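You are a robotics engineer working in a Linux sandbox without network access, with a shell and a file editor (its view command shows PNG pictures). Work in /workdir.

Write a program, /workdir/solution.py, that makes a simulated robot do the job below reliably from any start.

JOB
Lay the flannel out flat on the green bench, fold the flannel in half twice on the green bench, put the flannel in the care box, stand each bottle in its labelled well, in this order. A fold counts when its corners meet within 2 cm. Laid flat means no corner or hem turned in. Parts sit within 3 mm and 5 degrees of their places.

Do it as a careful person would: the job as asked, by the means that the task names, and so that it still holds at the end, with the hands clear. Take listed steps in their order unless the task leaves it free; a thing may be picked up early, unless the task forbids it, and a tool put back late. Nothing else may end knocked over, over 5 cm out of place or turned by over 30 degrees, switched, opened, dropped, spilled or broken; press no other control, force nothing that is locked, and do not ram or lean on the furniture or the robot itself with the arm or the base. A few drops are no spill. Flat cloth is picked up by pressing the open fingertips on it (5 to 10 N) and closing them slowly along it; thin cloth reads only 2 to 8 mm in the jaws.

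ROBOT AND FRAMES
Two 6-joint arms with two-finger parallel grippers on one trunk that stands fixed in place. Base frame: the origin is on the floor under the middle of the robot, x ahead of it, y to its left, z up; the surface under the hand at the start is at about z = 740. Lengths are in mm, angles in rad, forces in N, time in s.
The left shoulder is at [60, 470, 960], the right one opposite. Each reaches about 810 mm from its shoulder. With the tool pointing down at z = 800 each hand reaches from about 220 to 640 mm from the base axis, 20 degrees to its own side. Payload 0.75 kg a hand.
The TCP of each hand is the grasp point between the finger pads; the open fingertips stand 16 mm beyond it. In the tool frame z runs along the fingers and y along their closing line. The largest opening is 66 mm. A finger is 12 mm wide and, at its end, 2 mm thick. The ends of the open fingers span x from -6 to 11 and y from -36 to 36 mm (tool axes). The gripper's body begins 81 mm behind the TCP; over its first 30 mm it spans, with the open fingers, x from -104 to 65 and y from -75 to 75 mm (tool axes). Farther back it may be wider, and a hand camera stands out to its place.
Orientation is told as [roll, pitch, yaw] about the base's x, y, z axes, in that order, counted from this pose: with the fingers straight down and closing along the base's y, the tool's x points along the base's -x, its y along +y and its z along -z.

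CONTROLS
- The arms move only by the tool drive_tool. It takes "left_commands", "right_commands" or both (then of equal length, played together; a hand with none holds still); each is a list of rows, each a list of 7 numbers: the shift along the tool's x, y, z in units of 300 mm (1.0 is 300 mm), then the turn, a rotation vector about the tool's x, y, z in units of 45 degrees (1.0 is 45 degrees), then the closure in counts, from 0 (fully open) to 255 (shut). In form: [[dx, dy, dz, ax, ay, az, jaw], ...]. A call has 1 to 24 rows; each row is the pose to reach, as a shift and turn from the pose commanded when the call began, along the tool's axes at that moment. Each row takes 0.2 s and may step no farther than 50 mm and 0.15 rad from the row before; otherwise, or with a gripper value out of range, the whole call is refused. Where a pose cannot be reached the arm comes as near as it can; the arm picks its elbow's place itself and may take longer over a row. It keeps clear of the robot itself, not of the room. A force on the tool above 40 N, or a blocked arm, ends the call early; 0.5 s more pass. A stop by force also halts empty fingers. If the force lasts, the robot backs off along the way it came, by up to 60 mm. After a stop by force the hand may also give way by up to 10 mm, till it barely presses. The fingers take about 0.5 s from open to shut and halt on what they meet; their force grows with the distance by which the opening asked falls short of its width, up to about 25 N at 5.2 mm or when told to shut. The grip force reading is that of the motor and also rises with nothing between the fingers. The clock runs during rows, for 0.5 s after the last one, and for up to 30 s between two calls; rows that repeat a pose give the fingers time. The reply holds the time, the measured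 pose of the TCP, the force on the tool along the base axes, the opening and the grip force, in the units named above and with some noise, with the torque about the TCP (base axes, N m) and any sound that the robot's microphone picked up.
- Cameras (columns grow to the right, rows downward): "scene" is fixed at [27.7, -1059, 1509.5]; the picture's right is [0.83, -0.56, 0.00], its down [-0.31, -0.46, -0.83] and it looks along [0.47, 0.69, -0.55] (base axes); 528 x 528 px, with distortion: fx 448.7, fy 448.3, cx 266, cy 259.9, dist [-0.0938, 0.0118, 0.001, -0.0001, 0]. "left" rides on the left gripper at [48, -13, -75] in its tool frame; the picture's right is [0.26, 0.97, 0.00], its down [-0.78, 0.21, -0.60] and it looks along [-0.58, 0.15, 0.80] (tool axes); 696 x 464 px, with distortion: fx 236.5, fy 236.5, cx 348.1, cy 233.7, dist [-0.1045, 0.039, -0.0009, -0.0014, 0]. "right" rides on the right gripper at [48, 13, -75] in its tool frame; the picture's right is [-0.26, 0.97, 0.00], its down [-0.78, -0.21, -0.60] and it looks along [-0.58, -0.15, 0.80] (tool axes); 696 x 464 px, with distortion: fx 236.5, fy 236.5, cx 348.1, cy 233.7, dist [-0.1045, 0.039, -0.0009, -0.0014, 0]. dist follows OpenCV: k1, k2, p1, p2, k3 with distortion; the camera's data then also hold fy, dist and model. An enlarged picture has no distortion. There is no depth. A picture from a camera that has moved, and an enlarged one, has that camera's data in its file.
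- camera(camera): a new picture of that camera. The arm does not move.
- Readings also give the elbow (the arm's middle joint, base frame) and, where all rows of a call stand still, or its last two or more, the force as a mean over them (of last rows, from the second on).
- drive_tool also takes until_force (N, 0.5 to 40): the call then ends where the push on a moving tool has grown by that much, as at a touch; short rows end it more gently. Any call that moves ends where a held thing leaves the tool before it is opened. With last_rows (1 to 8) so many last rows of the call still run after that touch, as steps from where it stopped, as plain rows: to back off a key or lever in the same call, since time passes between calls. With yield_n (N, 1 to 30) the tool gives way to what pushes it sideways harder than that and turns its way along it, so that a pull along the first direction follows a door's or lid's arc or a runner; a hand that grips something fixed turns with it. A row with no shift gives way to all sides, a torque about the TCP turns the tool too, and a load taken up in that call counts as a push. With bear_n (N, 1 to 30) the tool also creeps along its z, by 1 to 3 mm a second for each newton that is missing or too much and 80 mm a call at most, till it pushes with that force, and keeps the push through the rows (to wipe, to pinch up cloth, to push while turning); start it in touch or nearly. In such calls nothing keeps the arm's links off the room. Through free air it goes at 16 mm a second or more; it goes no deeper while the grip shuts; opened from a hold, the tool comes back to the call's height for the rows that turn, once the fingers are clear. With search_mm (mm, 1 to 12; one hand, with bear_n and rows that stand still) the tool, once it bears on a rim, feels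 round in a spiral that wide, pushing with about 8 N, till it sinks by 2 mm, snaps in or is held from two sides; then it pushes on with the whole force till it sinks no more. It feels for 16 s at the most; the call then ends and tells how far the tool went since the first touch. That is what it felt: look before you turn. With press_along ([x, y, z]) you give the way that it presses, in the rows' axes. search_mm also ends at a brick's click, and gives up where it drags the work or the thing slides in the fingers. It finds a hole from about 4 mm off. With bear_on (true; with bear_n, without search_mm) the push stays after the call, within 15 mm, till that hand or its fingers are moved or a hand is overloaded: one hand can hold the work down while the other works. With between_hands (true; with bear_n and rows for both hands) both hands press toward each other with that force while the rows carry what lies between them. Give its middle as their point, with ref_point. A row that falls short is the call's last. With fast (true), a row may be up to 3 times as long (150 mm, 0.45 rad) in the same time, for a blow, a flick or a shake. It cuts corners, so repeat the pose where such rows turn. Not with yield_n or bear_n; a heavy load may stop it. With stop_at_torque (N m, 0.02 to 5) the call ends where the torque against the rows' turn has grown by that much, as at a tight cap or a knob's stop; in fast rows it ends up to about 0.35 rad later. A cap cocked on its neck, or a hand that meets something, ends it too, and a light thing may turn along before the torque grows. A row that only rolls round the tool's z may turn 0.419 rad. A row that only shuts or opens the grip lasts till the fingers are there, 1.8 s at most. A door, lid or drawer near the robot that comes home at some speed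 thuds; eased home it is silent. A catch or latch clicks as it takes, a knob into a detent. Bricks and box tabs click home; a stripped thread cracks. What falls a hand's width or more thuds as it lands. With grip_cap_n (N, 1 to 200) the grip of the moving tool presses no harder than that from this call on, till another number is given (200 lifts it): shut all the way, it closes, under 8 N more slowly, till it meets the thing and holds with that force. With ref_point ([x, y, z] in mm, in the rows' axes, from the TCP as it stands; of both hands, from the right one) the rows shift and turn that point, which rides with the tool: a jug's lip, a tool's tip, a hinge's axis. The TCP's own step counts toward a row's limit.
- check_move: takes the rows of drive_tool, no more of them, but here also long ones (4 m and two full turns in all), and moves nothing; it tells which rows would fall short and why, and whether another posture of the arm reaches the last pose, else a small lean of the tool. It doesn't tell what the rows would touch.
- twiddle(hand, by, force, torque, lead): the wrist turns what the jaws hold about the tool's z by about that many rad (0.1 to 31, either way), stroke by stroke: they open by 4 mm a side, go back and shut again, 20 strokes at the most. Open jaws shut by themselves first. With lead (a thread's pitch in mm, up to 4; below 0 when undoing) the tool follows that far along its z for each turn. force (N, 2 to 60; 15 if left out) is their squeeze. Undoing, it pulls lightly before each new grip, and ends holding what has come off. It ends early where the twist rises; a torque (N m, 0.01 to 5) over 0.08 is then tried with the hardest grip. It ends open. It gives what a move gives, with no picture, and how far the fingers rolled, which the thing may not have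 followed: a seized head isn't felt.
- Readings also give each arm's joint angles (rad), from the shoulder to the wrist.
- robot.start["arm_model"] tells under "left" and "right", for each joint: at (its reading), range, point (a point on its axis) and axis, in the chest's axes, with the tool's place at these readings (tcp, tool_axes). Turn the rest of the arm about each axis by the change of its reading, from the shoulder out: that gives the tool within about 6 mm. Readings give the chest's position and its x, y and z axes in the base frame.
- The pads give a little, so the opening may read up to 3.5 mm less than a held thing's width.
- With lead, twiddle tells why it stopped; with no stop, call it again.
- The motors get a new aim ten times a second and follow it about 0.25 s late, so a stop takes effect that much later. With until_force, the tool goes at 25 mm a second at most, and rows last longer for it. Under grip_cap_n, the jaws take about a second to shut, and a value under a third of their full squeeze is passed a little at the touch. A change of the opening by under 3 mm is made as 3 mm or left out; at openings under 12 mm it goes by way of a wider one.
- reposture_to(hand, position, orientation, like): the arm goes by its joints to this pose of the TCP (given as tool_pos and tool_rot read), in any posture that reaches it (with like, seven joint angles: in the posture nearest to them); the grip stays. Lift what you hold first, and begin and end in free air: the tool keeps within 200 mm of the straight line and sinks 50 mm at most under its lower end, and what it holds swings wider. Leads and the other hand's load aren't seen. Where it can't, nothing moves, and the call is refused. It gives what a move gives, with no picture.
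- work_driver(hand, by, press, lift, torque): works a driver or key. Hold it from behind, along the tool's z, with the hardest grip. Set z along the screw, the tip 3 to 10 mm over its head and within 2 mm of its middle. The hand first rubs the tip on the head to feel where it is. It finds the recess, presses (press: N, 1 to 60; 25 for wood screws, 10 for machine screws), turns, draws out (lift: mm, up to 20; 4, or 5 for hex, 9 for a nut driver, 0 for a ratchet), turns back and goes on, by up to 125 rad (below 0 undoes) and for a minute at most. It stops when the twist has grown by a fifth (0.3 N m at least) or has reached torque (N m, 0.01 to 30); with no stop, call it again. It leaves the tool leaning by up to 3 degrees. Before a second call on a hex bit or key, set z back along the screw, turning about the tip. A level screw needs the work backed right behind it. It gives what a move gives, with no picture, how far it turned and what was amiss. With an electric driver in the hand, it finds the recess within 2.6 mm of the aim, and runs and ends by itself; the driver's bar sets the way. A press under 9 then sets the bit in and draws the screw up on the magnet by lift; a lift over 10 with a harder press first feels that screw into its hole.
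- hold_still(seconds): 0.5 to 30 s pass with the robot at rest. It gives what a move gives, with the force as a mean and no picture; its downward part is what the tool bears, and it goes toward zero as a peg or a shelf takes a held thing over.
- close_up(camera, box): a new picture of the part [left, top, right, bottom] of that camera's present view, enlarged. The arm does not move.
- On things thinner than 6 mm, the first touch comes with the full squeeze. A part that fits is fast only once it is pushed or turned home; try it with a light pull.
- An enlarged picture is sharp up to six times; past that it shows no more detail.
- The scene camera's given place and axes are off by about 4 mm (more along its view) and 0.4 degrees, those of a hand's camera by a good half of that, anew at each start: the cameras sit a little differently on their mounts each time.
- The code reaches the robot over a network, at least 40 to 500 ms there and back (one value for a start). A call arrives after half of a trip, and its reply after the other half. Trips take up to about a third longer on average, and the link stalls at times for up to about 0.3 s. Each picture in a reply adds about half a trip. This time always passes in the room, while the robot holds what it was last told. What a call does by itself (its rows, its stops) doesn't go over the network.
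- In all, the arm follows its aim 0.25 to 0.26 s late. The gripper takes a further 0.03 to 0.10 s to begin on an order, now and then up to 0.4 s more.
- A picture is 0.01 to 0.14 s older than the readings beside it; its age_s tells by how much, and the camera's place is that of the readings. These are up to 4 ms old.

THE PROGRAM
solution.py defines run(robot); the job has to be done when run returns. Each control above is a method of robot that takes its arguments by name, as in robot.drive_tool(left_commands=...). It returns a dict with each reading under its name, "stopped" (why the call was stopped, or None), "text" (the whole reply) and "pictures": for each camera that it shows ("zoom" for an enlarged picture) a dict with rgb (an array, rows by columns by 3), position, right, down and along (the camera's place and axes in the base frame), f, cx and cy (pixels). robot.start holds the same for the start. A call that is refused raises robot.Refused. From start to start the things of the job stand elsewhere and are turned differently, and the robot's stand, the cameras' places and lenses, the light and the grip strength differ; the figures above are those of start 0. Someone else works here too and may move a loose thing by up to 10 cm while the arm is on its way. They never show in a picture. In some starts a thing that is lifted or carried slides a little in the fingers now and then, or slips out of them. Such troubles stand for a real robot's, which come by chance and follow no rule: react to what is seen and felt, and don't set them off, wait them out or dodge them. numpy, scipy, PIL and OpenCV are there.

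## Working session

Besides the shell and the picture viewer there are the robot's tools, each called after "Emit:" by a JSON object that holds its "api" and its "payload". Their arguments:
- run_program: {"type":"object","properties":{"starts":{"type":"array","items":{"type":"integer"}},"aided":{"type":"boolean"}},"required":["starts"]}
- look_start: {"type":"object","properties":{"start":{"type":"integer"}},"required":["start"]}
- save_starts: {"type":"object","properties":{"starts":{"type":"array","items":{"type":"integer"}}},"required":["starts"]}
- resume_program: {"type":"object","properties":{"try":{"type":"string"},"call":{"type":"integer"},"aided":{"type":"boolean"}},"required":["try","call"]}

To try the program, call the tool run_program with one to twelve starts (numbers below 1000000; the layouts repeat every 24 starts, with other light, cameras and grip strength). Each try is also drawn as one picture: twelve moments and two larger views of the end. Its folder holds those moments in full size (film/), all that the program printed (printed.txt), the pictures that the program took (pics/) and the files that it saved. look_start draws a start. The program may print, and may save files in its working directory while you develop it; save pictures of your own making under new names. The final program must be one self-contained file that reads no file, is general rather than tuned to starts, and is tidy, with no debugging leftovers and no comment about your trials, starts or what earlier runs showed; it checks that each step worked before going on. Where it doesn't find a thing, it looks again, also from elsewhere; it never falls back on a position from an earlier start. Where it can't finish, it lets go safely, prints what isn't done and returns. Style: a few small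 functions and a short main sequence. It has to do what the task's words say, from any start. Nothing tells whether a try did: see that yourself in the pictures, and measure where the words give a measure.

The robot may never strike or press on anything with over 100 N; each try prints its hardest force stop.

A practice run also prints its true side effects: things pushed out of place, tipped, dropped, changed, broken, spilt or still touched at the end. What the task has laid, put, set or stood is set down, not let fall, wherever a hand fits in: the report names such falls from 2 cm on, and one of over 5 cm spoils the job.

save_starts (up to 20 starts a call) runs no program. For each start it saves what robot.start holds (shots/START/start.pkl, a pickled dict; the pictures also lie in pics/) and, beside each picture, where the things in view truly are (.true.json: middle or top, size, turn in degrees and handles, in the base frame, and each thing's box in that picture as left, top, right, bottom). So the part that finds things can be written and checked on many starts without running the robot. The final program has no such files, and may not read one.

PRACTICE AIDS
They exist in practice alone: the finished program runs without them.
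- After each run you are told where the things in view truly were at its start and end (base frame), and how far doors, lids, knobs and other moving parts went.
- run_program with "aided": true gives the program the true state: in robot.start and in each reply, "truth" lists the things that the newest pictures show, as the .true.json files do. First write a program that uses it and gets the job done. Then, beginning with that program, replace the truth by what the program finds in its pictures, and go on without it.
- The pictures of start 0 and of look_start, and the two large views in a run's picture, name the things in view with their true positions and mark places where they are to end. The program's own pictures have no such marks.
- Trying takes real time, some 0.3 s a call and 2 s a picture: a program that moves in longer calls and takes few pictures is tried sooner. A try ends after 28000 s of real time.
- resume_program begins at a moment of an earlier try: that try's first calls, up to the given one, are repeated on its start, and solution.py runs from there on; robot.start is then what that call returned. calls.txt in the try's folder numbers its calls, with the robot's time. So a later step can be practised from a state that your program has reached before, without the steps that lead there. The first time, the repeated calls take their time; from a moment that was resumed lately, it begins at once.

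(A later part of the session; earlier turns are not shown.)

```bash
cd /workdir; cat src/core.py
```

```text
"""Lay the flannel flat, fold it twice, put it in the care box and stand the bottles in their wells."""
import copy
import math

import cv2
import numpy as np
from scipy.optimize import least_squares
from scipy.spatial.transform import Rotation

# The robot (mm, rad).
HANDS = ("left", "right")
SIDE = {"left": 1, "right": -1}
OTHER = {"left": "right", "right": "left"}
SHOULDER = {hand: np.array([60.0, 470.0 * SIDE[hand], 960.0]) for hand in HANDS}
UPPER_ARM, FOREARM, HAND_LENGTH, TIP, OPEN = 305.9, 300.0, 199.7, 16.0, 66.0
WRIST_REACH, LOWEST_RISE, LEAST_BEND = 566.0, 0.38, 0.15
HAND_BALLS = np.array([[0, 0, -22, 22], [0, 0, -65, 40], [0, 48, -120, 36], [0, -48, -120, 36], [48, 0, -100, 22],
                       [-50, 0, -135, 36], [-100, 0, -125, 38], [0, 0, -165, 42]], float)
FINGER_BALLS = np.array([[0, 38, -12, 12], [0, -38, -12, 12], [0, 45, -50, 18], [0, -45, -50, 18]], float)
FINGERS_DOWN = np.diag([-1.0, 1.0, -1.0])
AHEAD, LEFT, UP = np.eye(3)
STILL = np.zeros(3)

# The things (mm); places on the box count from the middle of its compartment.
TOP = 740.0
BENCH_HALF = np.array([297.0, 547.0])
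BENCH_COLOUR = np.array([85.0, 115.0, 85.0])
BOX_CORNERS = np.array([[108.0, 109, 0], [-108, 109, 0], [-108, -161, 0], [108, -161, 0]])
BOX_HEIGHT, STRIP, WELLS = 32.0, 26.0, -130.5  # the heights of its walls and of the strip with the wells, and the strip's y
BOTTLES = {"oil": (14.0, 90.0, 1.05), "polish": (18.0, 102.0, 1.8)}  # radius, height, red over green
CLOTH = 300.0
NEAR = 290.0  # the nearest x at which the hands have room to work
ROUNDS = 10


class Trouble(Exception):
    """A step has not worked."""


# ---------------------------------------------------------------- geometry

def vec(*parts):
    return np.array(parts, float)


def norm(v):
    return np.linalg.norm(v, axis=-1)


def unit(v):
    return v / np.maximum(norm(v), 1e-9)[..., None]


def level(v):
    return unit(v * [1, 1, 0])


def at_height(point, height):
    return vec(point[0], point[1], TOP + height)


def turn(rotvec):
    return Rotation.from_rotvec(rotvec).as_matrix()


def turn_between(old, new):
    return Rotation.from_matrix(new @ old.T).as_rotvec()


def bearing(v):
    return math.atan2(v[1], v[0])


def toward(angle):
    return vec(math.cos(angle), math.sin(angle), 0)


def facing(yaw, tilt=0.0):
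    """Tool axes with the fingers leaning by tilt toward yaw; they close along a level line."""
    return turn(UP * yaw) @ turn(vec(0, -tilt, 0)) @ FINGERS_DOWN


def tilt_of(axes):
    return math.acos(min(-axes[2, 2], 1))


def arm_slopes(to_wrist):
    """The angles at which the upper arm and the forearm rise."""
    span, slope = min(norm(to_wrist), UPPER_ARM + FOREARM - 1), math.atan2(to_wrist[2], norm(to_wrist[:2]))
    return (slope + math.acos((UPPER_ARM ** 2 + span ** 2 - FOREARM ** 2) / (2 * UPPER_ARM * span)),
            slope - math.acos((FOREARM ** 2 + span ** 2 - UPPER_ARM ** 2) / (2 * FOREARM * span)))


def overreach(hand, tip, axes):
    """By about how many mm the arm is too short for this pose, if the wrist is to stay bent downward."""
    to_wrist = tip - (HAND_LENGTH + TIP) * axes[:, 2] - SHOULDER[hand]
    upper, fore = arm_slopes(to_wrist)
    bend = fore - math.atan2(axes[2, 2], axes[:, 2] @ level(to_wrist))
    return max(norm(to_wrist) - WRIST_REACH, 250 * (LOWEST_RISE - upper), 150 * (LEAST_BEND - bend), 0)


def reaches(hand, tip, axes):
    return overreach(hand, tip, axes) == 0


def reaching(hand, tip, spin=0.0, tilt=0.0):
    """A pose with the fingertips at tip, leaning no more than the arm's length asks for."""
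    yaw = bearing(tip - SHOULDER[hand]) + spin
    return tip, min((facing(yaw, t) for t in np.arange(tilt, 1.5, 0.02)), key=lambda axes: overreach(hand, tip, axes))


def leaned(hand, tip, axes):
    """The pose, with its fingers swung away from the shoulder as far as the arm's length asks for."""
    about = np.cross(level(tip - SHOULDER[hand]), UP)
    options = turn(np.outer(np.arange(0, 1.4, 0.02), about)) @ axes
    return tip, min(options, key=lambda option: overreach(hand, tip, option))


def joint_lines(hand, tcp, axes):
    """Direction of, and a point on, each joint's axis with the tool at this pose."""
    shoulder, wrist = SHOULDER[hand], tcp - HAND_LENGTH * axes[:, 2]
    ahead = toward(bearing(wrist - shoulder))
    across = np.cross(UP, ahead)
    slope = arm_slopes(wrist - shoulder)[0]
    elbow = shoulder + UPPER_ARM * (ahead * math.cos(slope) + UP * math.sin(slope))
    forearm = unit(wrist - elbow)
    bend = unit(np.cross(forearm, axes[:, 2]))
    bend *= 1 if bend @ across >= 0 else -1
    return (np.array([UP, across, across, forearm, bend, axes[:, 2]]),
            np.array([shoulder, shoulder, elbow, wrist, wrist, wrist]))


def balls(hand, tip, axes):
    """Middles and radii of balls that cover the hand and the forearm."""
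    elbow, wrist = joint_lines(hand, tip - TIP * axes[:, 2], axes)[1][2:4]
    return (np.vstack([tip + HAND_BALLS[:, :3] @ axes.T, np.linspace(wrist, elbow, 5)]),
            np.r_[HAND_BALLS[:, 3], [42] * 5])


def room_between(one, other):
    return (norm(one[0][:, None] - other[0]) - one[1][:, None] - other[1]).min()


def true_pose(lines, tcp, axes, error):
    """Where the tool is, given its read pose and the offsets of the joints (0-5) and stand (6-11)."""
    directions, points = lines
    turns = turn(np.vstack([error[9:12], directions * error[:6, None]]))
    for rotation, point in zip(turns[::-1], [*points[::-1], points[0]]):
        tcp, axes = point + rotation @ (tcp - point), rotation @ axes
    return tcp + error[6:9], axes


# ---------------------------------------------------------------- pictures

class View:
    """A picture, with its colours scaled to the bench's green, and its camera."""

    def __init__(self, picture, gain):
        self.position = vec(*picture["position"])
        self.axes = np.array([picture["right"], picture["down"], picture["along"]], float)
        self.focal = vec(picture["f"], picture.get("fy", picture["f"]))
        self.centre = vec(picture["cx"], picture["cy"])
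        self.dist = vec(*picture.get("dist", [0] * 5))
        rgb = cv2.GaussianBlur(picture["rgb"].astype(np.float32), (0, 0), 0.7)
        green = (rgb[..., 1] > 1.08 * np.maximum(rgb[..., 0], rgb[..., 2])) & (rgb[..., 1] > 35)
        self.gain = BENCH_COLOUR / np.median(rgb[green], 0) if green.mean() > 0.03 else gain
        self.rgb = rgb * self.gain.astype(np.float32)

    def moved(self, rotation, position):
        view = copy.copy(self)
        view.axes, view.position = self.axes @ rotation.T, position
        return view

    def project(self, points):
        local = (points - self.position) @ self.axes.T
        depth = np.maximum(local[..., 2], 1e-3)
        x, y = local[..., 0] / depth, local[..., 1] / depth
        k1, k2, p1, p2, k3 = self.dist
        r2 = np.minimum(x * x + y * y, 6)
        radial = 1 + r2 * (k1 + r2 * (k2 + r2 * k3))
        bent = np.stack([x * radial + 2 * p1 * x * y + p2 * (r2 + 2 * x * x),
                         y * radial + 2 * p2 * x * y + p1 * (r2 + 2 * y * y)], -1)
        return np.clip(self.centre + self.focal * bent, -1e4, 1e4)

    def rays(self, pixels):
        bent = ((pixels - self.centre) / self.focal).reshape(-1, 1, 2)
        flat = cv2.undistortPointsIter(bent, np.eye(3), self.dist, None, None, (3, 30, 1e-7))
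        return unit(np.c_[flat[:, 0], np.ones(len(flat))] @ self.axes)

    def colours(self, pixels):
        """Colours at a 2-D array of pixels; black outside the picture."""
        return cv2.remap(self.rgb, pixels.astype(np.float32), None, cv2.INTER_LINEAR)

    def from_above(self, points):
        return self.colours(self.project(points))


def is_green(rgb):
    return (rgb[..., 1] > 1.15 * np.maximum(rgb[..., 0], rgb[..., 2])) & (rgb[..., 1] > 22)


def is_blue(rgb):
    return (rgb[..., 2] > 1.12 * rgb[..., 0]) & (rgb[..., 2] > 0.95 * rgb[..., 1]) & (rgb[..., 2] > 12)


def is_warm(rgb):
    return (rgb[..., 0] > 0.92 * rgb[..., 1]) & (rgb[..., 0] > 1.15 * rgb[..., 2]) & (rgb[..., 1] > 30)


def is_orange(rgb):
    return (rgb[..., 0] > 1.25 * rgb[..., 1]) & (rgb[..., 0] > 1.6 * rgb[..., 2]) & (rgb[..., 0] > 30)


def grid(middle, half, step, height=0.0):
    """Points of a level plane, as rows along x and columns along y."""
    xs, ys = (np.arange(-h, h + step / 2, step) for h in np.broadcast_to(half, 2))
    return np.stack(np.meshgrid(middle[0] + xs, middle[1] + ys, [TOP + height], indexing="ij"), -1)[:, :, 0]


# ---------------------------------------------------------------- the robot

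class Rig:
    """The robot and what is known of its errors. A pose is the fingertips' place and the tool's axes."""

    def __init__(self, robot):
        self.robot, self.reading = robot, robot.start
        self.gap = {hand: OPEN if robot.start[hand + "_finger_gap"] > 12 else 0.0 for hand in HANDS}
        self.error = {"left": np.zeros(18), "right": np.zeros(18), "scene": np.zeros(6)}
        self.gain = {camera: np.ones(3) for camera in self.error}
        self.scene = self.picture("scene")
        self.bench = self.box = None
        self.held = self.gripped = None  # a held bottle's foot in the tool's axes, and those axes while it stood upright

    def read(self, hand):
        axes = Rotation.from_euler("xyz", self.reading[hand + "_tool_rot"]).as_matrix() @ FINGERS_DOWN
        return vec(*self.reading[hand + "_tool_pos"]), axes

    def corrected(self, hand, tcp, axes):
        tcp, axes = true_pose(joint_lines(hand, tcp, axes), tcp, axes, self.error[hand])
        return tcp + TIP * axes[:, 2], axes

    def pose(self, hand):
        return self.corrected(hand, *self.read(hand))

    def tip(self, hand):
        return self.pose(hand)[0]

    def as_read(self, hand, tip, axes):
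        """The reading at which the fingertips truly have this pose."""
        tcp, read_axes = tip - TIP * axes[:, 2], axes
        for _ in range(3):
            got_tip, got_axes = self.corrected(hand, tcp, read_axes)
            tcp, read_axes = tcp + tip - got_tip, axes @ got_axes.T @ read_axes
        return tcp, read_axes

    def drive(self, shifts, may_stop=False, **options):
        """One call. shifts: for each hand, rows of (shift, turn, gap) in the base's axes."""
        commands = {}
        for hand, rows in shifts.items():
            axes = self.read(hand)[1]
            commands[hand + "_commands"] = [
                np.r_[shift @ axes / 300, rotvec @ axes / (math.pi / 4), 255 * (1 - gap / OPEN)].tolist()
                for shift, rotvec, gap in rows]
            self.gap[hand] = rows[-1][2]
        try:
            self.reading = self.robot.drive_tool(**commands, **options)
        except self.robot.Refused as refusal:
            raise Trouble(f"a move was refused: {refusal}") from None
        if self.reading["stopped"] and not may_stop:
            raise Trouble(self.reading["stopped"])
        return self.reading["stopped"]

    def move(self, paths, step=42.0, ease=1, **options):
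        """Takes each hand through its list of poses, the hands keeping in step.

        Speed changes are spread over ease rows; five rows keep a hanging cloth from swinging."""
        poses = {hand: [self.read(hand)] for hand in paths}
        for k in range(max(map(len, paths.values()))):
            legs = {}
            for hand, path in paths.items():
                (tcp, axes), goal = poses[hand][-1], self.as_read(hand, *path[min(k, len(path) - 1)])
                legs[hand] = tcp, axes, goal[0] - tcp, turn_between(axes, goal[1])
            count = max(math.ceil(max(norm(leg[2]) / step, norm(leg[3]) / 0.12, 1)) for leg in legs.values())
            for hand, (tcp, axes, shift, rotvec) in legs.items():
                poses[hand] += [(tcp + shift * f, turn(rotvec * f) @ axes) for f in np.arange(1, count + 1) / count]
        total = len(poses[hand]) - 1
        size = math.ceil(total / math.ceil(total / (25 - ease)))
        for first in range(0, total, size):
            shifts = {}
            for hand, path in poses.items():
                tcp, axes = path[first]
                rows = np.array([np.r_[p - tcp, turn_between(axes, a)] for p, a in path[first:first + size + 1]])
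                rows = np.pad(rows, ((ease - 1, ease - 1), (0, 0)), "edge")
                rows = [rows[k:k + ease].mean(0) for k in range(1, len(rows) - ease + 1)]
                shifts[hand] = [(row[:3], row[3:], self.gap[hand]) for row in rows]
            if self.drive(shifts, **options):
                return True
        return False

    def play(self, stations, **options):
        """One call with a row for each of these stations, which give the hands' poses."""
        shifts = {}
        for hand in stations[0]:
            tcp, axes = self.read(hand)
            goals = [self.as_read(hand, *station[hand]) for station in stations]
            shifts[hand] = [(goal[0] - tcp, turn_between(axes, goal[1]), self.gap[hand]) for goal in goals]
        self.drive(shifts, **options)

    def settle(self, goals, within=1.5, angle=0.012):
        """Brings the hands to these poses, making up for the sag and friction of the joints."""
        for _ in range(5):
            off = {hand: [goal] for hand, goal in goals.items()
                   if norm(goal[0] - self.tip(hand)) > within or norm(turn_between(self.pose(hand)[1], goal[1])) > angle}
            if not off:
                break
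            self.move(off)

    def unwind(self, hand):
        """Turns a wrist that has flipped over back to its usual posture; the hand must be empty and in free air."""
        joints = self.reading[hand + "_joint angles"]
        if abs(joints[4]) > 1.9 or joints[5] < 0 or abs(joints[6]) > 2.9:
            way = toward(-SIDE[hand] * np.clip(joints[0], -0.8, 0.8))
            tcp, axes = self.as_read(hand, *reaching(hand, SHOULDER[hand] + 350 * way + 80 * UP))
            try:
                self.reading = self.robot.reposture_to(
                    hand=hand, position=tcp.tolist(), like=[*joints[:4], 0.0, 1.5, 0.0],
                    orientation=Rotation.from_matrix(axes @ FINGERS_DOWN).as_euler("xyz").tolist())
            except self.robot.Refused as refusal:
                raise Trouble(f"the {hand} wrist cannot be turned back: {refusal}") from None

    def grip(self, hands, gap):
        self.drive({hand: [(STILL, STILL, gap)] * 2 for hand in hands})

    def opening(self, hand):
        return self.reading[hand + "_finger_gap"]

    def bear(self, shifts, force, **options):
        """Plays these rows with the hands pressing down."""
        down = unit(sum(-UP @ self.read(hand)[1] for hand in shifts))
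        return self.drive(shifts, may_stop=True, bear_n=force, press_along=down.tolist(), **options)

    def picture(self, camera, box=None):
        if box is None:
            picture = self.robot.camera(camera=camera)["pictures"][camera]
        else:
            picture = self.robot.close_up(camera=camera, box=[int(b) for b in box])["pictures"]["zoom"]
        view = View(picture, self.gain[camera])
        view.camera, self.gain[camera] = camera, view.gain
        if camera in HANDS:
            view.tool = self.read(camera)
            view.lines = joint_lines(camera, *view.tool)
        return view

    def look(self, camera, box=None):
        return placed(self.picture(camera, box), self.error[camera])

    def enlarged(self, point, radius):
        """The scene camera's picture of a ball, without corrections."""
        half = np.clip(radius * self.scene.focal[0] / norm(point - self.scene.position), 44, 260)
        middle = np.clip(self.scene.project(point), half, np.array(self.scene.rgb.shape[1::-1]) - 1 - half)
        return self.picture("scene", [*(middle - half), *(middle + half)])

    def look_at(self, point, radius):
        return placed(self.enlarged(point, radius), self.error["scene"])


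def placed(view, error):
    """The view with its camera where it truly is; a hand's error ends with that of its camera's mount."""
    if view.camera == "scene":
        return view.moved(turn(error[:3]), view.position + error[3:6])
    tcp, axes = view.tool
    true_tcp, true_axes = true_pose(view.lines, tcp, axes, error)
    return view.moved(true_axes @ turn(error[15:18]) @ axes.T,
                      true_tcp + true_axes @ ((view.position - tcp) @ axes + error[12:15]))


# ---------------------------------------------------------------- the bench, the box and the calibration

def on_box(box, points):
    """Base-frame places of points given on the box, whose place is (x, y, yaw)."""
    return at_height(box, 0) + points @ turn(UP * box[2]).T


def borders(bench, box, eye):
    """Points along the borders of the green as seen from eye, the way to the green, and which are the box's."""
    points, normals, of_box = [], [], []
    signs = np.array([[1, 1], [1, -1], [-1, -1], [-1, 1]])
    for corners, boxed in ((np.c_[bench + signs * BENCH_HALF, [TOP] * 4], False), (on_box(box, BOX_CORNERS), True)):
        for a, b in zip(corners, np.roll(corners, -1, 0)):
            normal = unit(np.cross(b - a, UP))
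            line = a + np.outer(np.linspace(0.05, 0.95, 16 if boxed else 36), b - a)
            points.append(line + UP * BOX_HEIGHT * (boxed and (eye - a) @ normal < 0))
            normals += [normal] * len(line)
            of_box += [boxed] * len(line)
    return np.vstack(points), np.array(normals), np.array(of_box)


def find_borders(view, points, normals, of_box, window):
    """Looks across each expected border for the step into green: its pixel, its normal, whether it shows."""
    pixels = view.project(points)
    along = unit(view.project(points + np.cross(normals, UP)) - pixels)
    across = np.c_[along[:, 1], -along[:, 0]]
    across *= np.sign(((view.project(points + normals) - pixels) * across).sum(1))[:, None]
    steps = np.arange(-window - 3, window + 3.1, 0.5)
    rgb = view.colours(pixels[:, None] + across[:, None] * steps[:, None])
    greenness = np.maximum(rgb[..., 1] - np.maximum(rgb[..., 0], rgb[..., 2]), -12)
    slope = greenness[:, 7:-5] - greenness[:, 5:-7]
    other = np.where(of_box[:, None], is_blue(rgb), is_warm(rgb))
    likely = is_green(rgb)[:, 11:-1] & (other[:, 1:-11] | other[:, 3:-9])
    slope_at = slope * cv2.dilate(likely.astype(np.uint8), np.ones((1, 7)))
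    best = np.clip(slope_at.argmax(1), 1, slope.shape[1] - 2)
    before, peak, after = (slope[np.arange(len(best)), best + k] for k in (-1, 0, 1))
    fraction = np.clip(0.5 * (before - after) / (before - 2 * peak + after - 1e-6), -1, 1)
    shows = (slope_at.max(1) > 4) & (best == slope_at.argmax(1)) & ((points - view.position) @ view.axes[2] > 30)
    shows &= (pixels > 8).all(1) & (pixels < np.array(view.rgb.shape[1::-1]) - 8).all(1)
    return pixels + across * (steps[best + 6] + 0.5 * fraction)[:, None], across, shows


def fit_borders(views, model, guess, spread, windows):
    """Finds the values at which model(view, values) = (placed view, border points...) fits the pictures."""
    values = guess
    for window in windows:
        seen = []
        for view in views:
            camera, outline = model(view, values)
            seen.append(find_borders(camera, *outline, window))

        def misfit(trial):
            parts = []
            for view, (pixels, across, shows) in zip(views, seen):
                camera, outline = model(view, trial)
                parts.append(((camera.project(outline[0][shows]) - pixels[shows]) * across[shows]).sum(1))
            return np.concatenate([*parts, (trial - guess) / spread * max(window / 4, 2)])

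        fit = least_squares(misfit, values, x_scale=spread, loss="soft_l1", f_scale=window / 6, max_nfev=6)
        values = fit.x
    rest = np.abs(fit.fun[:-len(guess)])
    return values, np.median(rest) if len(rest) > 25 else np.inf


def best_place(points, score, size):
    """The middle of the rectangle of this size (in cells) that holds the greatest score."""
    total = cv2.boxFilter(score.astype(np.float32), -1, (size[1], size[0]), borderType=cv2.BORDER_CONSTANT)
    return points[np.unravel_index(total.argmax(), total.shape)], total.max()


def rough_box(view, bench):
    points = grid(bench, BENCH_HALF, 4, BOX_HEIGHT / 2)
    rgb = view.from_above(points)
    place, share = best_place(points, 1.0 * (is_blue(rgb) & (rgb[..., 2] > 1.25 * rgb[..., 0])) - is_green(rgb), (54, 54))
    if share < 0.15:
        raise Trouble("the care box is not to be seen")
    return vec(place[0], place[1], 0)


def find_bench(rig):
    """Finds the bench and the box, and with them where the scene camera truly is."""
    view = rig.picture("scene")
    points = grid(vec(550, 0), (500, 1000), 4)
    rgb = view.from_above(points)
    place, share = best_place(points, 1.0 * is_green(rgb) - (is_warm(rgb) & (rgb[..., 1] > 70)), (148, 273))
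    if share < 0.25:
        raise Trouble("the green bench is not to be seen")
    views = [rig.enlarged(place + vec(0, y, 0), 400) for y in (-290, 290)]

    def model(view, values):
        return placed(view, values), borders(values[6:8], values[8:], view.position)

    guess = np.r_[np.zeros(6), place[:2], rough_box(view, place)]
    spread = vec(*[0.007] * 3, *[4] * 3, *[30] * 4, 0.1)
    values, rest = fit_borders(views, model, guess, spread, (20, 12, 6, 4, 3))
    if rest > 0.8:
        raise Trouble("the borders of the bench do not fit the picture")
    rig.error["scene"], rig.bench, rig.box = values[:6], values[6:8], values[8:]


def parked(rig, hand):
    """A drawn-back pose in which the arm hides least of the bench from the scene camera."""
    eye = rig.scene.position
    sights = unit(grid(vec(480, -70), (220, 450), 55).reshape(-1, 3) - eye)
    poses = [(SHOULDER[hand] + 250 * toward(-SIDE[hand] * yaw) + vec(0, 0, 60), facing(-SIDE[hand] * yaw, 0.2))
             for yaw in (0.0, 0.5, -0.5, 1.0, -1.0, -1.4)]

    def hidden(pose):
        wrist = joint_lines(hand, *pose)[1][3]
        parts = np.linspace(wrist, pose[0], 4) - eye
        return (norm(np.cross(sights[:, None], parts)).min(1) < 110).sum()

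    return min(poses, key=hidden)


def park(rig, hands=HANDS):
    """Lifts the hands clear of the things on the bench and draws them back."""
    paths = {}
    for hand in hands:
        tip, axes = rig.pose(hand)
        paths[hand] = [(tip + max(TOP + 150 - tip[2], 0) * unit(UP - 0.5 * axes[:, 2]), axes), parked(rig, hand)]
    rig.move(paths)


def calibrate(rig, hand):
    """Shows the hand's camera the bench from several postures and works out the arm's errors."""
    views = []
    for yaw, reach, height, tilt, spin in ((0.1, 300, 330, 0.1, 0.0), (0.2, 400, 240, 0.0, 1.4),
                                           (0.55, 420, 170, 0.1, 0.9), (0.8, 620, 210, 0.65, 0.0),
                                           (0.8, 430, 190, 0.1, -0.7), (0.5, 380, 280, 0.0, -1.4),
                                           (0.3, 560, 200, 0.5, -0.3), (0.7, 270, 340, 0.7, 0.0)):
        tip = at_height(SHOULDER[hand] + reach * toward(-SIDE[hand] * yaw), height)
        rig.move({hand: [reaching(hand, tip, -SIDE[hand] * spin, tilt)]})
        rig.grip([hand], OPEN)
        views.append(rig.picture(hand))
    park(rig, [hand])
    outlines = {id(view): borders(rig.bench, rig.box, view.position) for view in views}
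    spread = np.repeat([0.04, 0.05, 6, 0.005, 2.5, 0.005], 3)
    rig.error[hand], rest = fit_borders(views, lambda view, values: (placed(view, values), outlines[id(view)]),
                                        np.zeros(18), spread, (30, 18, 10, 6, 4, 3))
    if rest > 0.8:
        raise Trouble(f"the {hand} hand's pictures do not fit the bench")
```

```bash
cd /workdir; cat src/cloth.py
```

```text
# ---------------------------------------------------------------- seeing the flannel

class Sheet:
    """The flannel's shape on the bench, as several views show it together."""
    CELL = 1.5

    def __init__(self, rig, views, earlier=None):
        self.points = grid(rig.bench, BENCH_HALF - 3, self.CELL, 1)
        pictures = [view.from_above(self.points) for view in views]
        green = np.any([is_green(rgb) for rgb in pictures], 0)
        shown = np.any([is_orange(rgb) for rgb in pictures], 0)
        orange = (shown if earlier is None else shown | earlier.mask) & ~green
        orange = cv2.morphologyEx(orange.astype(np.uint8), cv2.MORPH_CLOSE, np.ones((3, 3)))
        contours = cv2.findContours(orange, cv2.RETR_EXTERNAL, cv2.CHAIN_APPROX_NONE)[0]
        contour = max(contours, key=cv2.contourArea, default=None)
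        if contour is None or cv2.contourArea(contour) * self.CELL ** 2 < 3000:
            raise Trouble("the flannel is not to be seen")
        self.mask = cv2.drawContours(np.zeros_like(orange), [contour], 0, 1, -1) > 0
        self.area = self.mask.sum() * self.CELL ** 2
        self.inside = self.points[self.mask]
        self.raised = self.points[shown & ~self.mask]  # what stands above the bench shows beside its own place
        self.middle = self.inside.mean(0)
        cells = contour[:, 0, 1], contour[:, 0, 0]
        self.outline = self.points[cells]
        self.clear = cv2.dilate(green.astype(np.uint8), np.ones((9, 9)))[cells] > 0

    def angles(self, cells):
        """The inner angle at each point of the outline, between the points so many cells to either side."""
        before, after = (np.roll(self.outline, k, 0) - self.outline for k in (cells, -cells))
        return np.arctan2(np.cross(after, before)[:, 2], (before * after).sum(1)) % math.tau

    def bulk(self, point):
        """How much the cloth near a point stands up from the bench (0 to 1)."""
        return (norm(self.raised - point) < 40).sum() * self.CELL ** 2 / (math.pi * 40 ** 2)

    def tips(self):
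        """Points that stand out: for each its place, the way out and how much it looks like a corner (0 to 1)."""
        angles = np.array([self.angles(cells) for cells in (10, 20, 32)])
        sharp = angles[1]
        peaks = (sharp < 2.5) & np.all([sharp <= np.roll(sharp, k) for k in range(-14, 15)], 0)
        outward = unit(2 * self.outline - np.roll(self.outline, 20, 0) - np.roll(self.outline, -20, 0))
        square = np.exp(-(((angles - 1.64) / 0.33) ** 2).mean(0)) * self.clear
        return [(self.outline[k], outward[k], square[k] * (0.5 + 0.5 * math.exp(-self.bulk(self.outline[k]) / 0.08)))
                for k in np.flatnonzero(peaks & self.clear)]

    def same_tip(self, point, outward):
        """The tip that another look showed at about this place."""
        near = self.outline[norm(self.outline - point) < 45]
        if len(near) == 0:
            raise Trouble("the flannel is no longer where it was")
        return near[(near @ outward).argmax()]

    def grip_near(self, point, yaw, gap, margin):
        """The place nearest to a point at which both open fingertips stand on the cloth."""
        depth = cv2.distanceTransform(self.mask.astype(np.uint8), cv2.DIST_L2, 5) * self.CELL
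        places = self.inside[norm(self.inside - point) < 90]
        ends = [a * toward(yaw) + b * toward(yaw + math.pi / 2) for a in (-5, 5) for b in (-gap / 2, 0, gap / 2)]
        cells = np.round((places[:, None] + ends - self.points[0, 0])[..., :2] / self.CELL).astype(int)
        cells = np.clip(cells, 0, np.array(depth.shape) - 1)
        short = np.maximum(margin - depth[cells[..., 0], cells[..., 1]], 0).sum(1)
        return places[(norm(places - point) + 4 * short).argmin()]

    def corners(self):
        """Where the four straight sides of the outline meet: near right, far right, far left, near left."""
        corners = np.c_[cv2.boxPoints(cv2.minAreaRect(self.outline[:, :2].astype(np.float32))), [TOP] * 4]
        corners = np.array(sorted(corners, key=lambda corner: bearing(corner - self.middle)))
        for window in (25, 12, 8):
            lines = []
            for a, b in zip(corners, np.roll(corners, -1, 0)):
                along = (self.outline - a) @ unit(b - a) / norm(b - a)
                off = (self.outline - a) @ np.cross(UP, unit(b - a))
                side = self.outline[(along > 0.08) & (along < 0.92) & (np.abs(off) < window)]
                side = side if len(side) >= 10 else np.array([a, b])
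                lines.append(cv2.fitLine(side[:, :2].astype(np.float32), cv2.DIST_HUBER, 0, 0.01, 0.01).ravel())
            corners = np.array([at_height(p[2:] + p[:2] * np.linalg.lstsq(np.c_[p[:2], -q[:2]], q[2:] - p[2:])[0][0], 0)
                                for p, q in zip(lines[-1:] + lines, lines)])
        return corners

    def missing(self, corners):
        """How far each of these corners lies from the cloth."""
        return norm(self.outline[:, None] - corners).min(0)


def sides(corners):
    return norm(np.roll(corners, -1, 0) - corners)


def lane(rig, half=CLOTH / 2):
    """The y along which the flannel, reaching so far to either side, is worked: between the arms and clear of the box."""
    return max(0.0, on_box(rig.box, BOX_CORNERS)[:, 1].max() + 35 + max(half, CLOTH / 2))


def near_edge(rig):
    return rig.bench[0] - BENCH_HALF[0]


def watching(hand, point):
    """A pose well above the bench from which the hand's camera sees around this point."""
    way = (point - SHOULDER[hand]) * [1, 1, 0]
    reach = np.clip(norm(way) - 290, 240, 330)
    tilt = min(math.atan2(norm(way) - reach, 330) - 0.1, 0.75)
    return at_height(SHOULDER[hand] + reach * unit(way), 330), facing(bearing(way), tilt)


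def views_of(rig, point, hands=HANDS):
    """Pictures of a place by the scene camera and by these empty hands."""
    rise(rig, hands)
    for hand in hands:
        rig.unwind(hand)
        rig.gap[hand] = OPEN
    rig.move({hand: [watching(hand, point)] for hand in hands})
    return [rig.look(hand) for hand in hands] + [rig.look_at(point, 330)]


def survey(rig, point):
    """The flannel, looked for at this place first and then all over the bench."""
    for place in (point, at_height(rig.bench + [-150, 300], 0), at_height(rig.bench - [150, 200], 0)):
        views = views_of(rig, place)
        try:
            sheet = Sheet(rig, views)
        except Trouble:
            continue
        return sheet if norm(sheet.middle - place) < 130 else Sheet(rig, views_of(rig, sheet.middle))
    raise Trouble("the flannel is not to be seen")


# ---------------------------------------------------------------- handling the flannel

def rise(rig, hands, height=130):
    low = {hand: rig.pose(hand) for hand in hands if rig.tip(hand)[2] < TOP + height - 20}
    if low:
        rig.move({hand: [leaned(hand, tip + (TOP + height - tip[2]) * unit(UP - 0.5 * axes[:, 2]), axes)]
                  for hand, (tip, axes) in low.items()})


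def holds(rig, hand):
    return rig.gap[hand] == 0 and 0.6 < rig.opening(hand) < 15


def pinch(rig, poses, gap, follow=STILL):
    """Presses the open fingertips on the cloth and closes them along it, the hands following one finger."""
    stand(rig, poses, gap)
    gaps = [gap] * 10 + [*np.linspace(gap, 0, 12)] + [0.0] * 2
    if rig.bear({hand: [(follow * (gap - g) / 2, STILL, g) for g in gaps] for hand in poses}, 6):
        rig.drive({hand: [(STILL, STILL, 0.0)] * 3 for hand in poses}, may_stop=True)
    return all(holds(rig, hand) for hand in poses)


def release(rig, hands, gap=30.0):
    rig.drive({hand: [(STILL, STILL, g) for g in np.linspace(4, gap, 5)] for hand in hands}, may_stop=True)


def let_go(rig, hands):
    release(rig, hands)
    rise(rig, hands)


def iron(rig, ways):
    """Presses the shut fingertips on the cloth and opens them, the hands following the finger that goes this way."""
    gaps = [0.0] * 10 + [*np.linspace(4, 60, 14)]
    lines = {hand: level(rig.pose(hand)[1][:, 1]) for hand in ways}
    rig.bear({hand: [(lines[hand] * (lines[hand] @ way) * gap / 2, STILL, gap) for gap in gaps]
              for hand, way in ways.items()}, 4)
    if min(rig.opening(hand) for hand in ways) < 25:
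        release(rig, ways)
    rise(rig, ways)


def take(rig, sheet, hand, point, outward, inset, axes):
    """Pinches the cloth by one of its tips, or this far off it, after a close look."""
    for gap, margin in ((38, 4), (52, 7)):
        rig.gap[hand] = OPEN
        rig.move({hand: [(at_height(point + inset - 25 * outward, 0) + 120 * unit(UP - axes[:, 2]), axes)]})
        sheet = Sheet(rig, [rig.look(hand)], sheet)
        point = sheet.same_tip(point, outward)
        place = sheet.grip_near(point + inset, bearing(-axes[:, 0]), gap, margin)
        if pinch(rig, {hand: (place, axes)}, gap, 0.8 * axes[:, 1] * (unit(place - point) @ axes[:, 1])):
            return
        let_go(rig, [hand])
    raise Trouble("the fingers do not get hold of the flannel")


def pinch_poses(hand, point, yaw):
    """Ways to stand both fingertips on the bench at a point, each with how poor it is; yaw is the one wished for."""
    options = []
    for twist in (0, 0.4, -0.4, 0.8, -0.8, 1.2, -1.2, 1.57, -1.57):
        tilts = [tilt for tilt in np.arange(0, 0.85, 0.05) if reaches(hand, at_height(point, -5), facing(yaw + twist, tilt))]
        if abs(yaw + twist - bearing(point - SHOULDER[hand])) < 2.0:
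            for tilt in {*tilts[:1], *[tilt for tilt in tilts if tilt > 0.44][:1]}:
                pose = point, facing(yaw + twist, tilt)
                options.append((14 * abs(twist) + 15 * tilt + 100 * max(tilt - 0.6, 0), balls(hand, *pose), pose[1]))
    return options


def grips(hand, point, outward, yaw, inset=STILL):
    """The like for pinching a tip, each with what take() needs."""
    return [(cost, cover, (point, outward, inset, axes))
            for cost, cover, axes in pinch_poses(hand, point + inset - 25 * outward, yaw)]


def best_grips(lefts, rights):
    """The least poor of these ways for both hands, and how poor it is."""
    best = np.inf, None
    for a in sorted(lefts, key=lambda way: way[0]):
        for b in rights:
            if a[0] + b[0] < best[0] and (room := room_between(a[1], b[1])) > 20:
                best = min(best, (a[0] + b[0] + 2 * max(45 - room, 0), {"left": a[2], "right": b[2]}),
                           key=lambda option: option[0])
    return best


def choose_pair(sheet):
    """Two tips, most likely neighbouring corners, with the way to take each."""
    best, tips = (-2.0, None), sheet.tips()
    for left in tips:
        for right in tips:
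            apart, yaw = norm(left[0] - right[0]), bearing(np.cross(left[0] - right[0], UP))
            if 170 < apart < (350 if sheet.area > 55000 else 450) and abs(yaw) < 1.9:
                cost, pair = best_grips(grips("left", *left[:2], yaw), grips("right", *right[:2], yaw))
                score = 1.5 * (left[2] + right[2]) - abs(apart - CLOTH) / 90 - (cost + 10 * abs(yaw)) / 70
                best = max(best, (score, pair), key=lambda option: option[0])
    return best[1]


def hem_pair(sheet, far, inset):
    """The ways to take the near or the far hem, this far from its corners."""
    corners = sheet.corners()[[2, 1] if far else [3, 0]]
    along, ways = unit(corners[0] - corners[1]), []
    for hand, corner in zip(HANDS, corners):
        outward, shift = unit(corner - sheet.middle), -SIDE[hand] * inset * along
        tip = sheet.same_tip(corner, outward)
        ways.append(grips(hand, tip, outward, bearing(np.cross(along, UP)), shift + corner - tip if inset else STILL))
    return best_grips(*ways)[1]


def trail(rig, hand):
    """Lets the flannel hang from one hand and draws it out on the bench toward the other arm."""
    end = vec(max(410, near_edge(rig) + 140), -SIDE[hand] * 45, 0)
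    way = SIDE[hand] * LEFT * (1 if hand == "left" else 0.4)
    tip = rig.tip(hand)
    track = [at_height((tip + end + 200 * way) / 2, max(tip[2] - TOP, 200)), at_height(end + 420 * way, 410)]
    rig.move({hand: [reaching(hand, point) for point in track]}, 32, ease=5)
    track = [at_height(end + along * way, height) for along, height in ((370, 360), (190, 180), (0, 18))]
    rig.move({hand: [reaching(hand, point) for point in track]}, 32, ease=5)
    iron(rig, {hand: STILL})


def fetch(rig, sheet):
    """Takes the likeliest corner with one hand and trails the flannel out."""
    options = [(tip[2] + norm(tip[0] - sheet.middle) / 100 - cost / 30 + (hand == "left"), hand, grip)
               for tip in sheet.tips() for hand in HANDS
               for cost, _, grip in grips(hand, *tip[:2], bearing(tip[0] - SHOULDER[hand]))]
    if not options:
        raise Trouble("the flannel is out of reach")
    _, hand, grip = max(options, key=lambda option: option[0])
    take(rig, sheet, hand, *grip)
    trail(rig, hand)


def span(rig):
    return norm(rig.tip("left") - rig.tip("right"))


def holding(middle, half, twists, lean=0.3):
    """Poses with the hands to either side of middle, each twisted as it took the cloth, and room between them."""
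    yaw = bearing(np.cross(half, UP))
    while True:
        poses = {hand: leaned(hand, middle + SIDE[hand] * half,
                              turn(-SIDE[hand] * lean * toward(yaw)) @ facing(yaw + twists[hand])) for hand in HANDS}
        lean += 0.1
        if room_between(*(balls(hand, *poses[hand]) for hand in HANDS)) > 30 or lean > 0.9:
            return poses


def squared(poses):
    """The like poses in which each hand's two fingertips are level, if the arms have room for them."""
    level_poses = {}
    for hand, (tip, axes) in poses.items():
        options = pinch_poses(hand, tip, bearing(np.cross(axes[:, 1], UP)))
        level_poses[hand] = tip, min(options, key=lambda option: option[0])[2] if options else axes
    return level_poses if room_between(*(balls(hand, *level_poses[hand]) for hand in HANDS)) > 15 else poses


def carry(rig, stations, step=30.0):
    rig.move({hand: [poses[hand] for poses in stations] for hand in HANDS}, step, ease=5)


def stretch(rig, poses):
    """Moves the hands apart till the cloth between them holds them back."""
    for step in range(18):
        before = span(rig)
        rig.move({hand: [(rig.tip(hand) + SIDE[hand] * 7 * LEFT, poses[hand][1])] for hand in HANDS})
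        if step > 1 and span(rig) - before < 10.5:
            break


def lay(rig, sheet, turn_over):
    """Lifts the flannel between the hands, pulls it taut and draws it out on the bench."""
    left, right = rig.tip("left"), rig.tip("right")
    middle, half = (left + right) / 2, (left - right) * [0.5, 0.5, 0]
    ahead = level(np.cross(half, UP))
    twists = {hand: turn_between(facing(bearing(ahead)), facing(bearing(-rig.pose(hand)[1][:, 0])))[2] for hand in HANDS}
    near = max(NEAR, near_edge(rig) + 25)
    outward = ((middle - sheet.middle) @ ahead > 0) != turn_over
    start, end = (230, 605) if outward else (near + 375, near)
    high, width = vec(470, lane(rig), TOP + 335), norm(half) - 13
    carry(rig, [holding(at_height(middle, 60), half, twists, 0.1),
                holding(at_height((middle + high) / 2, 240), width * level(level(half) + LEFT), twists),
                holding(high, width * LEFT, twists)])
    stretch(rig, holding(high, width * LEFT, twists))
    half = (span(rig) / 2 - 2) * LEFT

    def station(share, height, lean=0.3):
        return holding(vec(start + share * (end - start), lane(rig, half[1] + 5), TOP + height), half, twists, lean)

    carry(rig, [station(0, 320)], 25)
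    carry(rig, [station(0.2, 275), station(0.62, 125, 0.2), station(0.88, 50, 0.1), squared(station(1, 20, 0))], 28)
    if turn_over:
        let_go(rig, HANDS)
    else:
        iron(rig, {hand: 0.6 * SIDE[hand] * LEFT for hand in HANDS})


def put_down(rig):
    """After a mishap: brings whatever the hands still hold down to the bench and lets go."""
    for _ in range(3):
        holders = [hand for hand in HANDS if holds(rig, hand)]
        try:
            if len(holders) == 1 and rig.tip(holders[0])[2] > TOP + 100:
                rig.grip({*HANDS} - {*holders}, OPEN)
                park(rig, {*HANDS} - {*holders})
                trail(rig, holders[0])
            elif holders:
                shift = AHEAD * (near_edge(rig) + 170 - rig.tip(holders[0])[0]) * (rig.tip(holders[0])[2] > TOP + 100)
                rig.move({hand: [leaned(hand, tip, rig.pose(hand)[1])
                                 for tip in (rig.tip(hand) + shift, at_height(rig.tip(hand) + shift, 25))]
                          for hand in holders}, 30)
            return let_go(rig, HANDS)
        except Trouble:
            continue


def stand(rig, poses, gap, height=13):
    """Brings the fingertips to just above these points of the bench."""
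    rig.gap.update({hand: gap for hand in poses})
    low = {hand: (at_height(point, height + 11 * math.sin(tilt_of(axes))) - 2 * level(point - SHOULDER[hand]), axes)
           for hand, (point, axes) in poses.items()}  # pressing spreads an arm a little
    rig.move({hand: [(tip + 60 * UP, axes), (tip + 8 * UP, axes)] for hand, (tip, axes) in low.items()})
    rig.settle(low, 2.0, 0.015)


def sweep(rig, corner, way):
    """Pins the cloth with one fingertip while the other, held a little higher, strokes a corner outward."""
    options = [(cost + 100 * abs(axes[:, 0] @ way), hand, axes) for hand in HANDS for side in (-1, 1)
               for cost, _, axes in pinch_poses(hand, corner - 30 * way, bearing(side * np.cross(UP, way)))]
    if options:
        _, hand, axes = min(options, key=lambda option: option[0])
        heel = 8 * math.sin(tilt_of(axes)) * level(axes[:, 2])
        stand(rig, {hand: (corner - 64 * way + heel, turn(0.05 * np.cross(way, UP)) @ axes)}, 0.0)
        gaps = [0.0] * 9 + [*np.linspace(4, OPEN, 13)] + [OPEN] * 2
        rig.bear({hand: [(way * gap / 2, STILL, gap) for gap in gaps]}, 4)
        rise(rig, [hand])
        rig.move({hand: [watching(hand, corner)]})


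def flaws(sheet, leeway):
    """The numbers of the corners that are turned in or stand up."""
    corners = sheet.corners()
    bulks = np.array([sheet.bulk(point) for point in corners])
    return {*np.flatnonzero((sheet.missing(corners) > leeway) | (bulks > leeway / 100))}


def is_spread(sheet, leeway):
    """Whether the flannel has its full length and width."""
    return (np.sort(sides(sheet.corners())) > vec(293, 293, 312, 312) - leeway).all() and sheet.area > 92500 - 350 * leeway


def shake_out(rig, sheet, pair, turn_over=False):
    if pair is None:
        return fetch(rig, sheet)
    for hand in HANDS:
        take(rig, sheet, hand, *pair[hand])
    lay(rig, sheet, turn_over)


def smooth(rig, sheet, bad):
    """Strokes these corners outward."""
    corners = sheet.corners()
    for k in bad:
        sweep(rig, corners[k], unit(unit(corners[k] - corners[[k - 1, k - 3]]).sum(0)))


def flatten(rig):
    """Shakes the flannel out and smooths it till it lies flat, and returns its shape."""
    place, areas, relays, swept, free_hem = vec(450, lane(rig) + 120, TOP), [], 0, False, None
    for _ in range(ROUNDS):
        sheet = survey(rig, place)
        place, leeway = vec(450, lane(rig), TOP), 9 + relays
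        bad = flaws(sheet, leeway)
        if is_spread(sheet, leeway) and not bad:
            return sheet
        nearly = sheet.area > 80000 and sheet.missing(sheet.corners()).max() < 45
        areas.append(sheet.area)
        try:
            if bad and not swept and (free_hem is not None or is_spread(sheet, 16)):
                swept = True
                smooth(rig, sheet, bad if free_hem is None else bad & ({1, 2} if free_hem else {0, 3}))
                continue
            swept, far, free_hem = False, free_hem, None
            if far is not None:
                shake_out(rig, sheet, hem_pair(sheet, far, 0))
            elif nearly:
                relays += 1
                far = len(bad & {0, 3}) > len(bad & {1, 2})
                free_hem = far if relays % 3 == 2 and bad else None
                shake_out(rig, sheet, hem_pair(sheet, far, 0 if free_hem is None else 40), free_hem is not None)
            elif len(areas) > 2 and sheet.area < min(1.05 * areas[-3], 65000):
                areas = []
                fetch(rig, sheet)
            else:
                shake_out(rig, sheet, choose_pair(sheet))
        except Trouble:
            put_down(rig)
    return survey(rig, place)
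```

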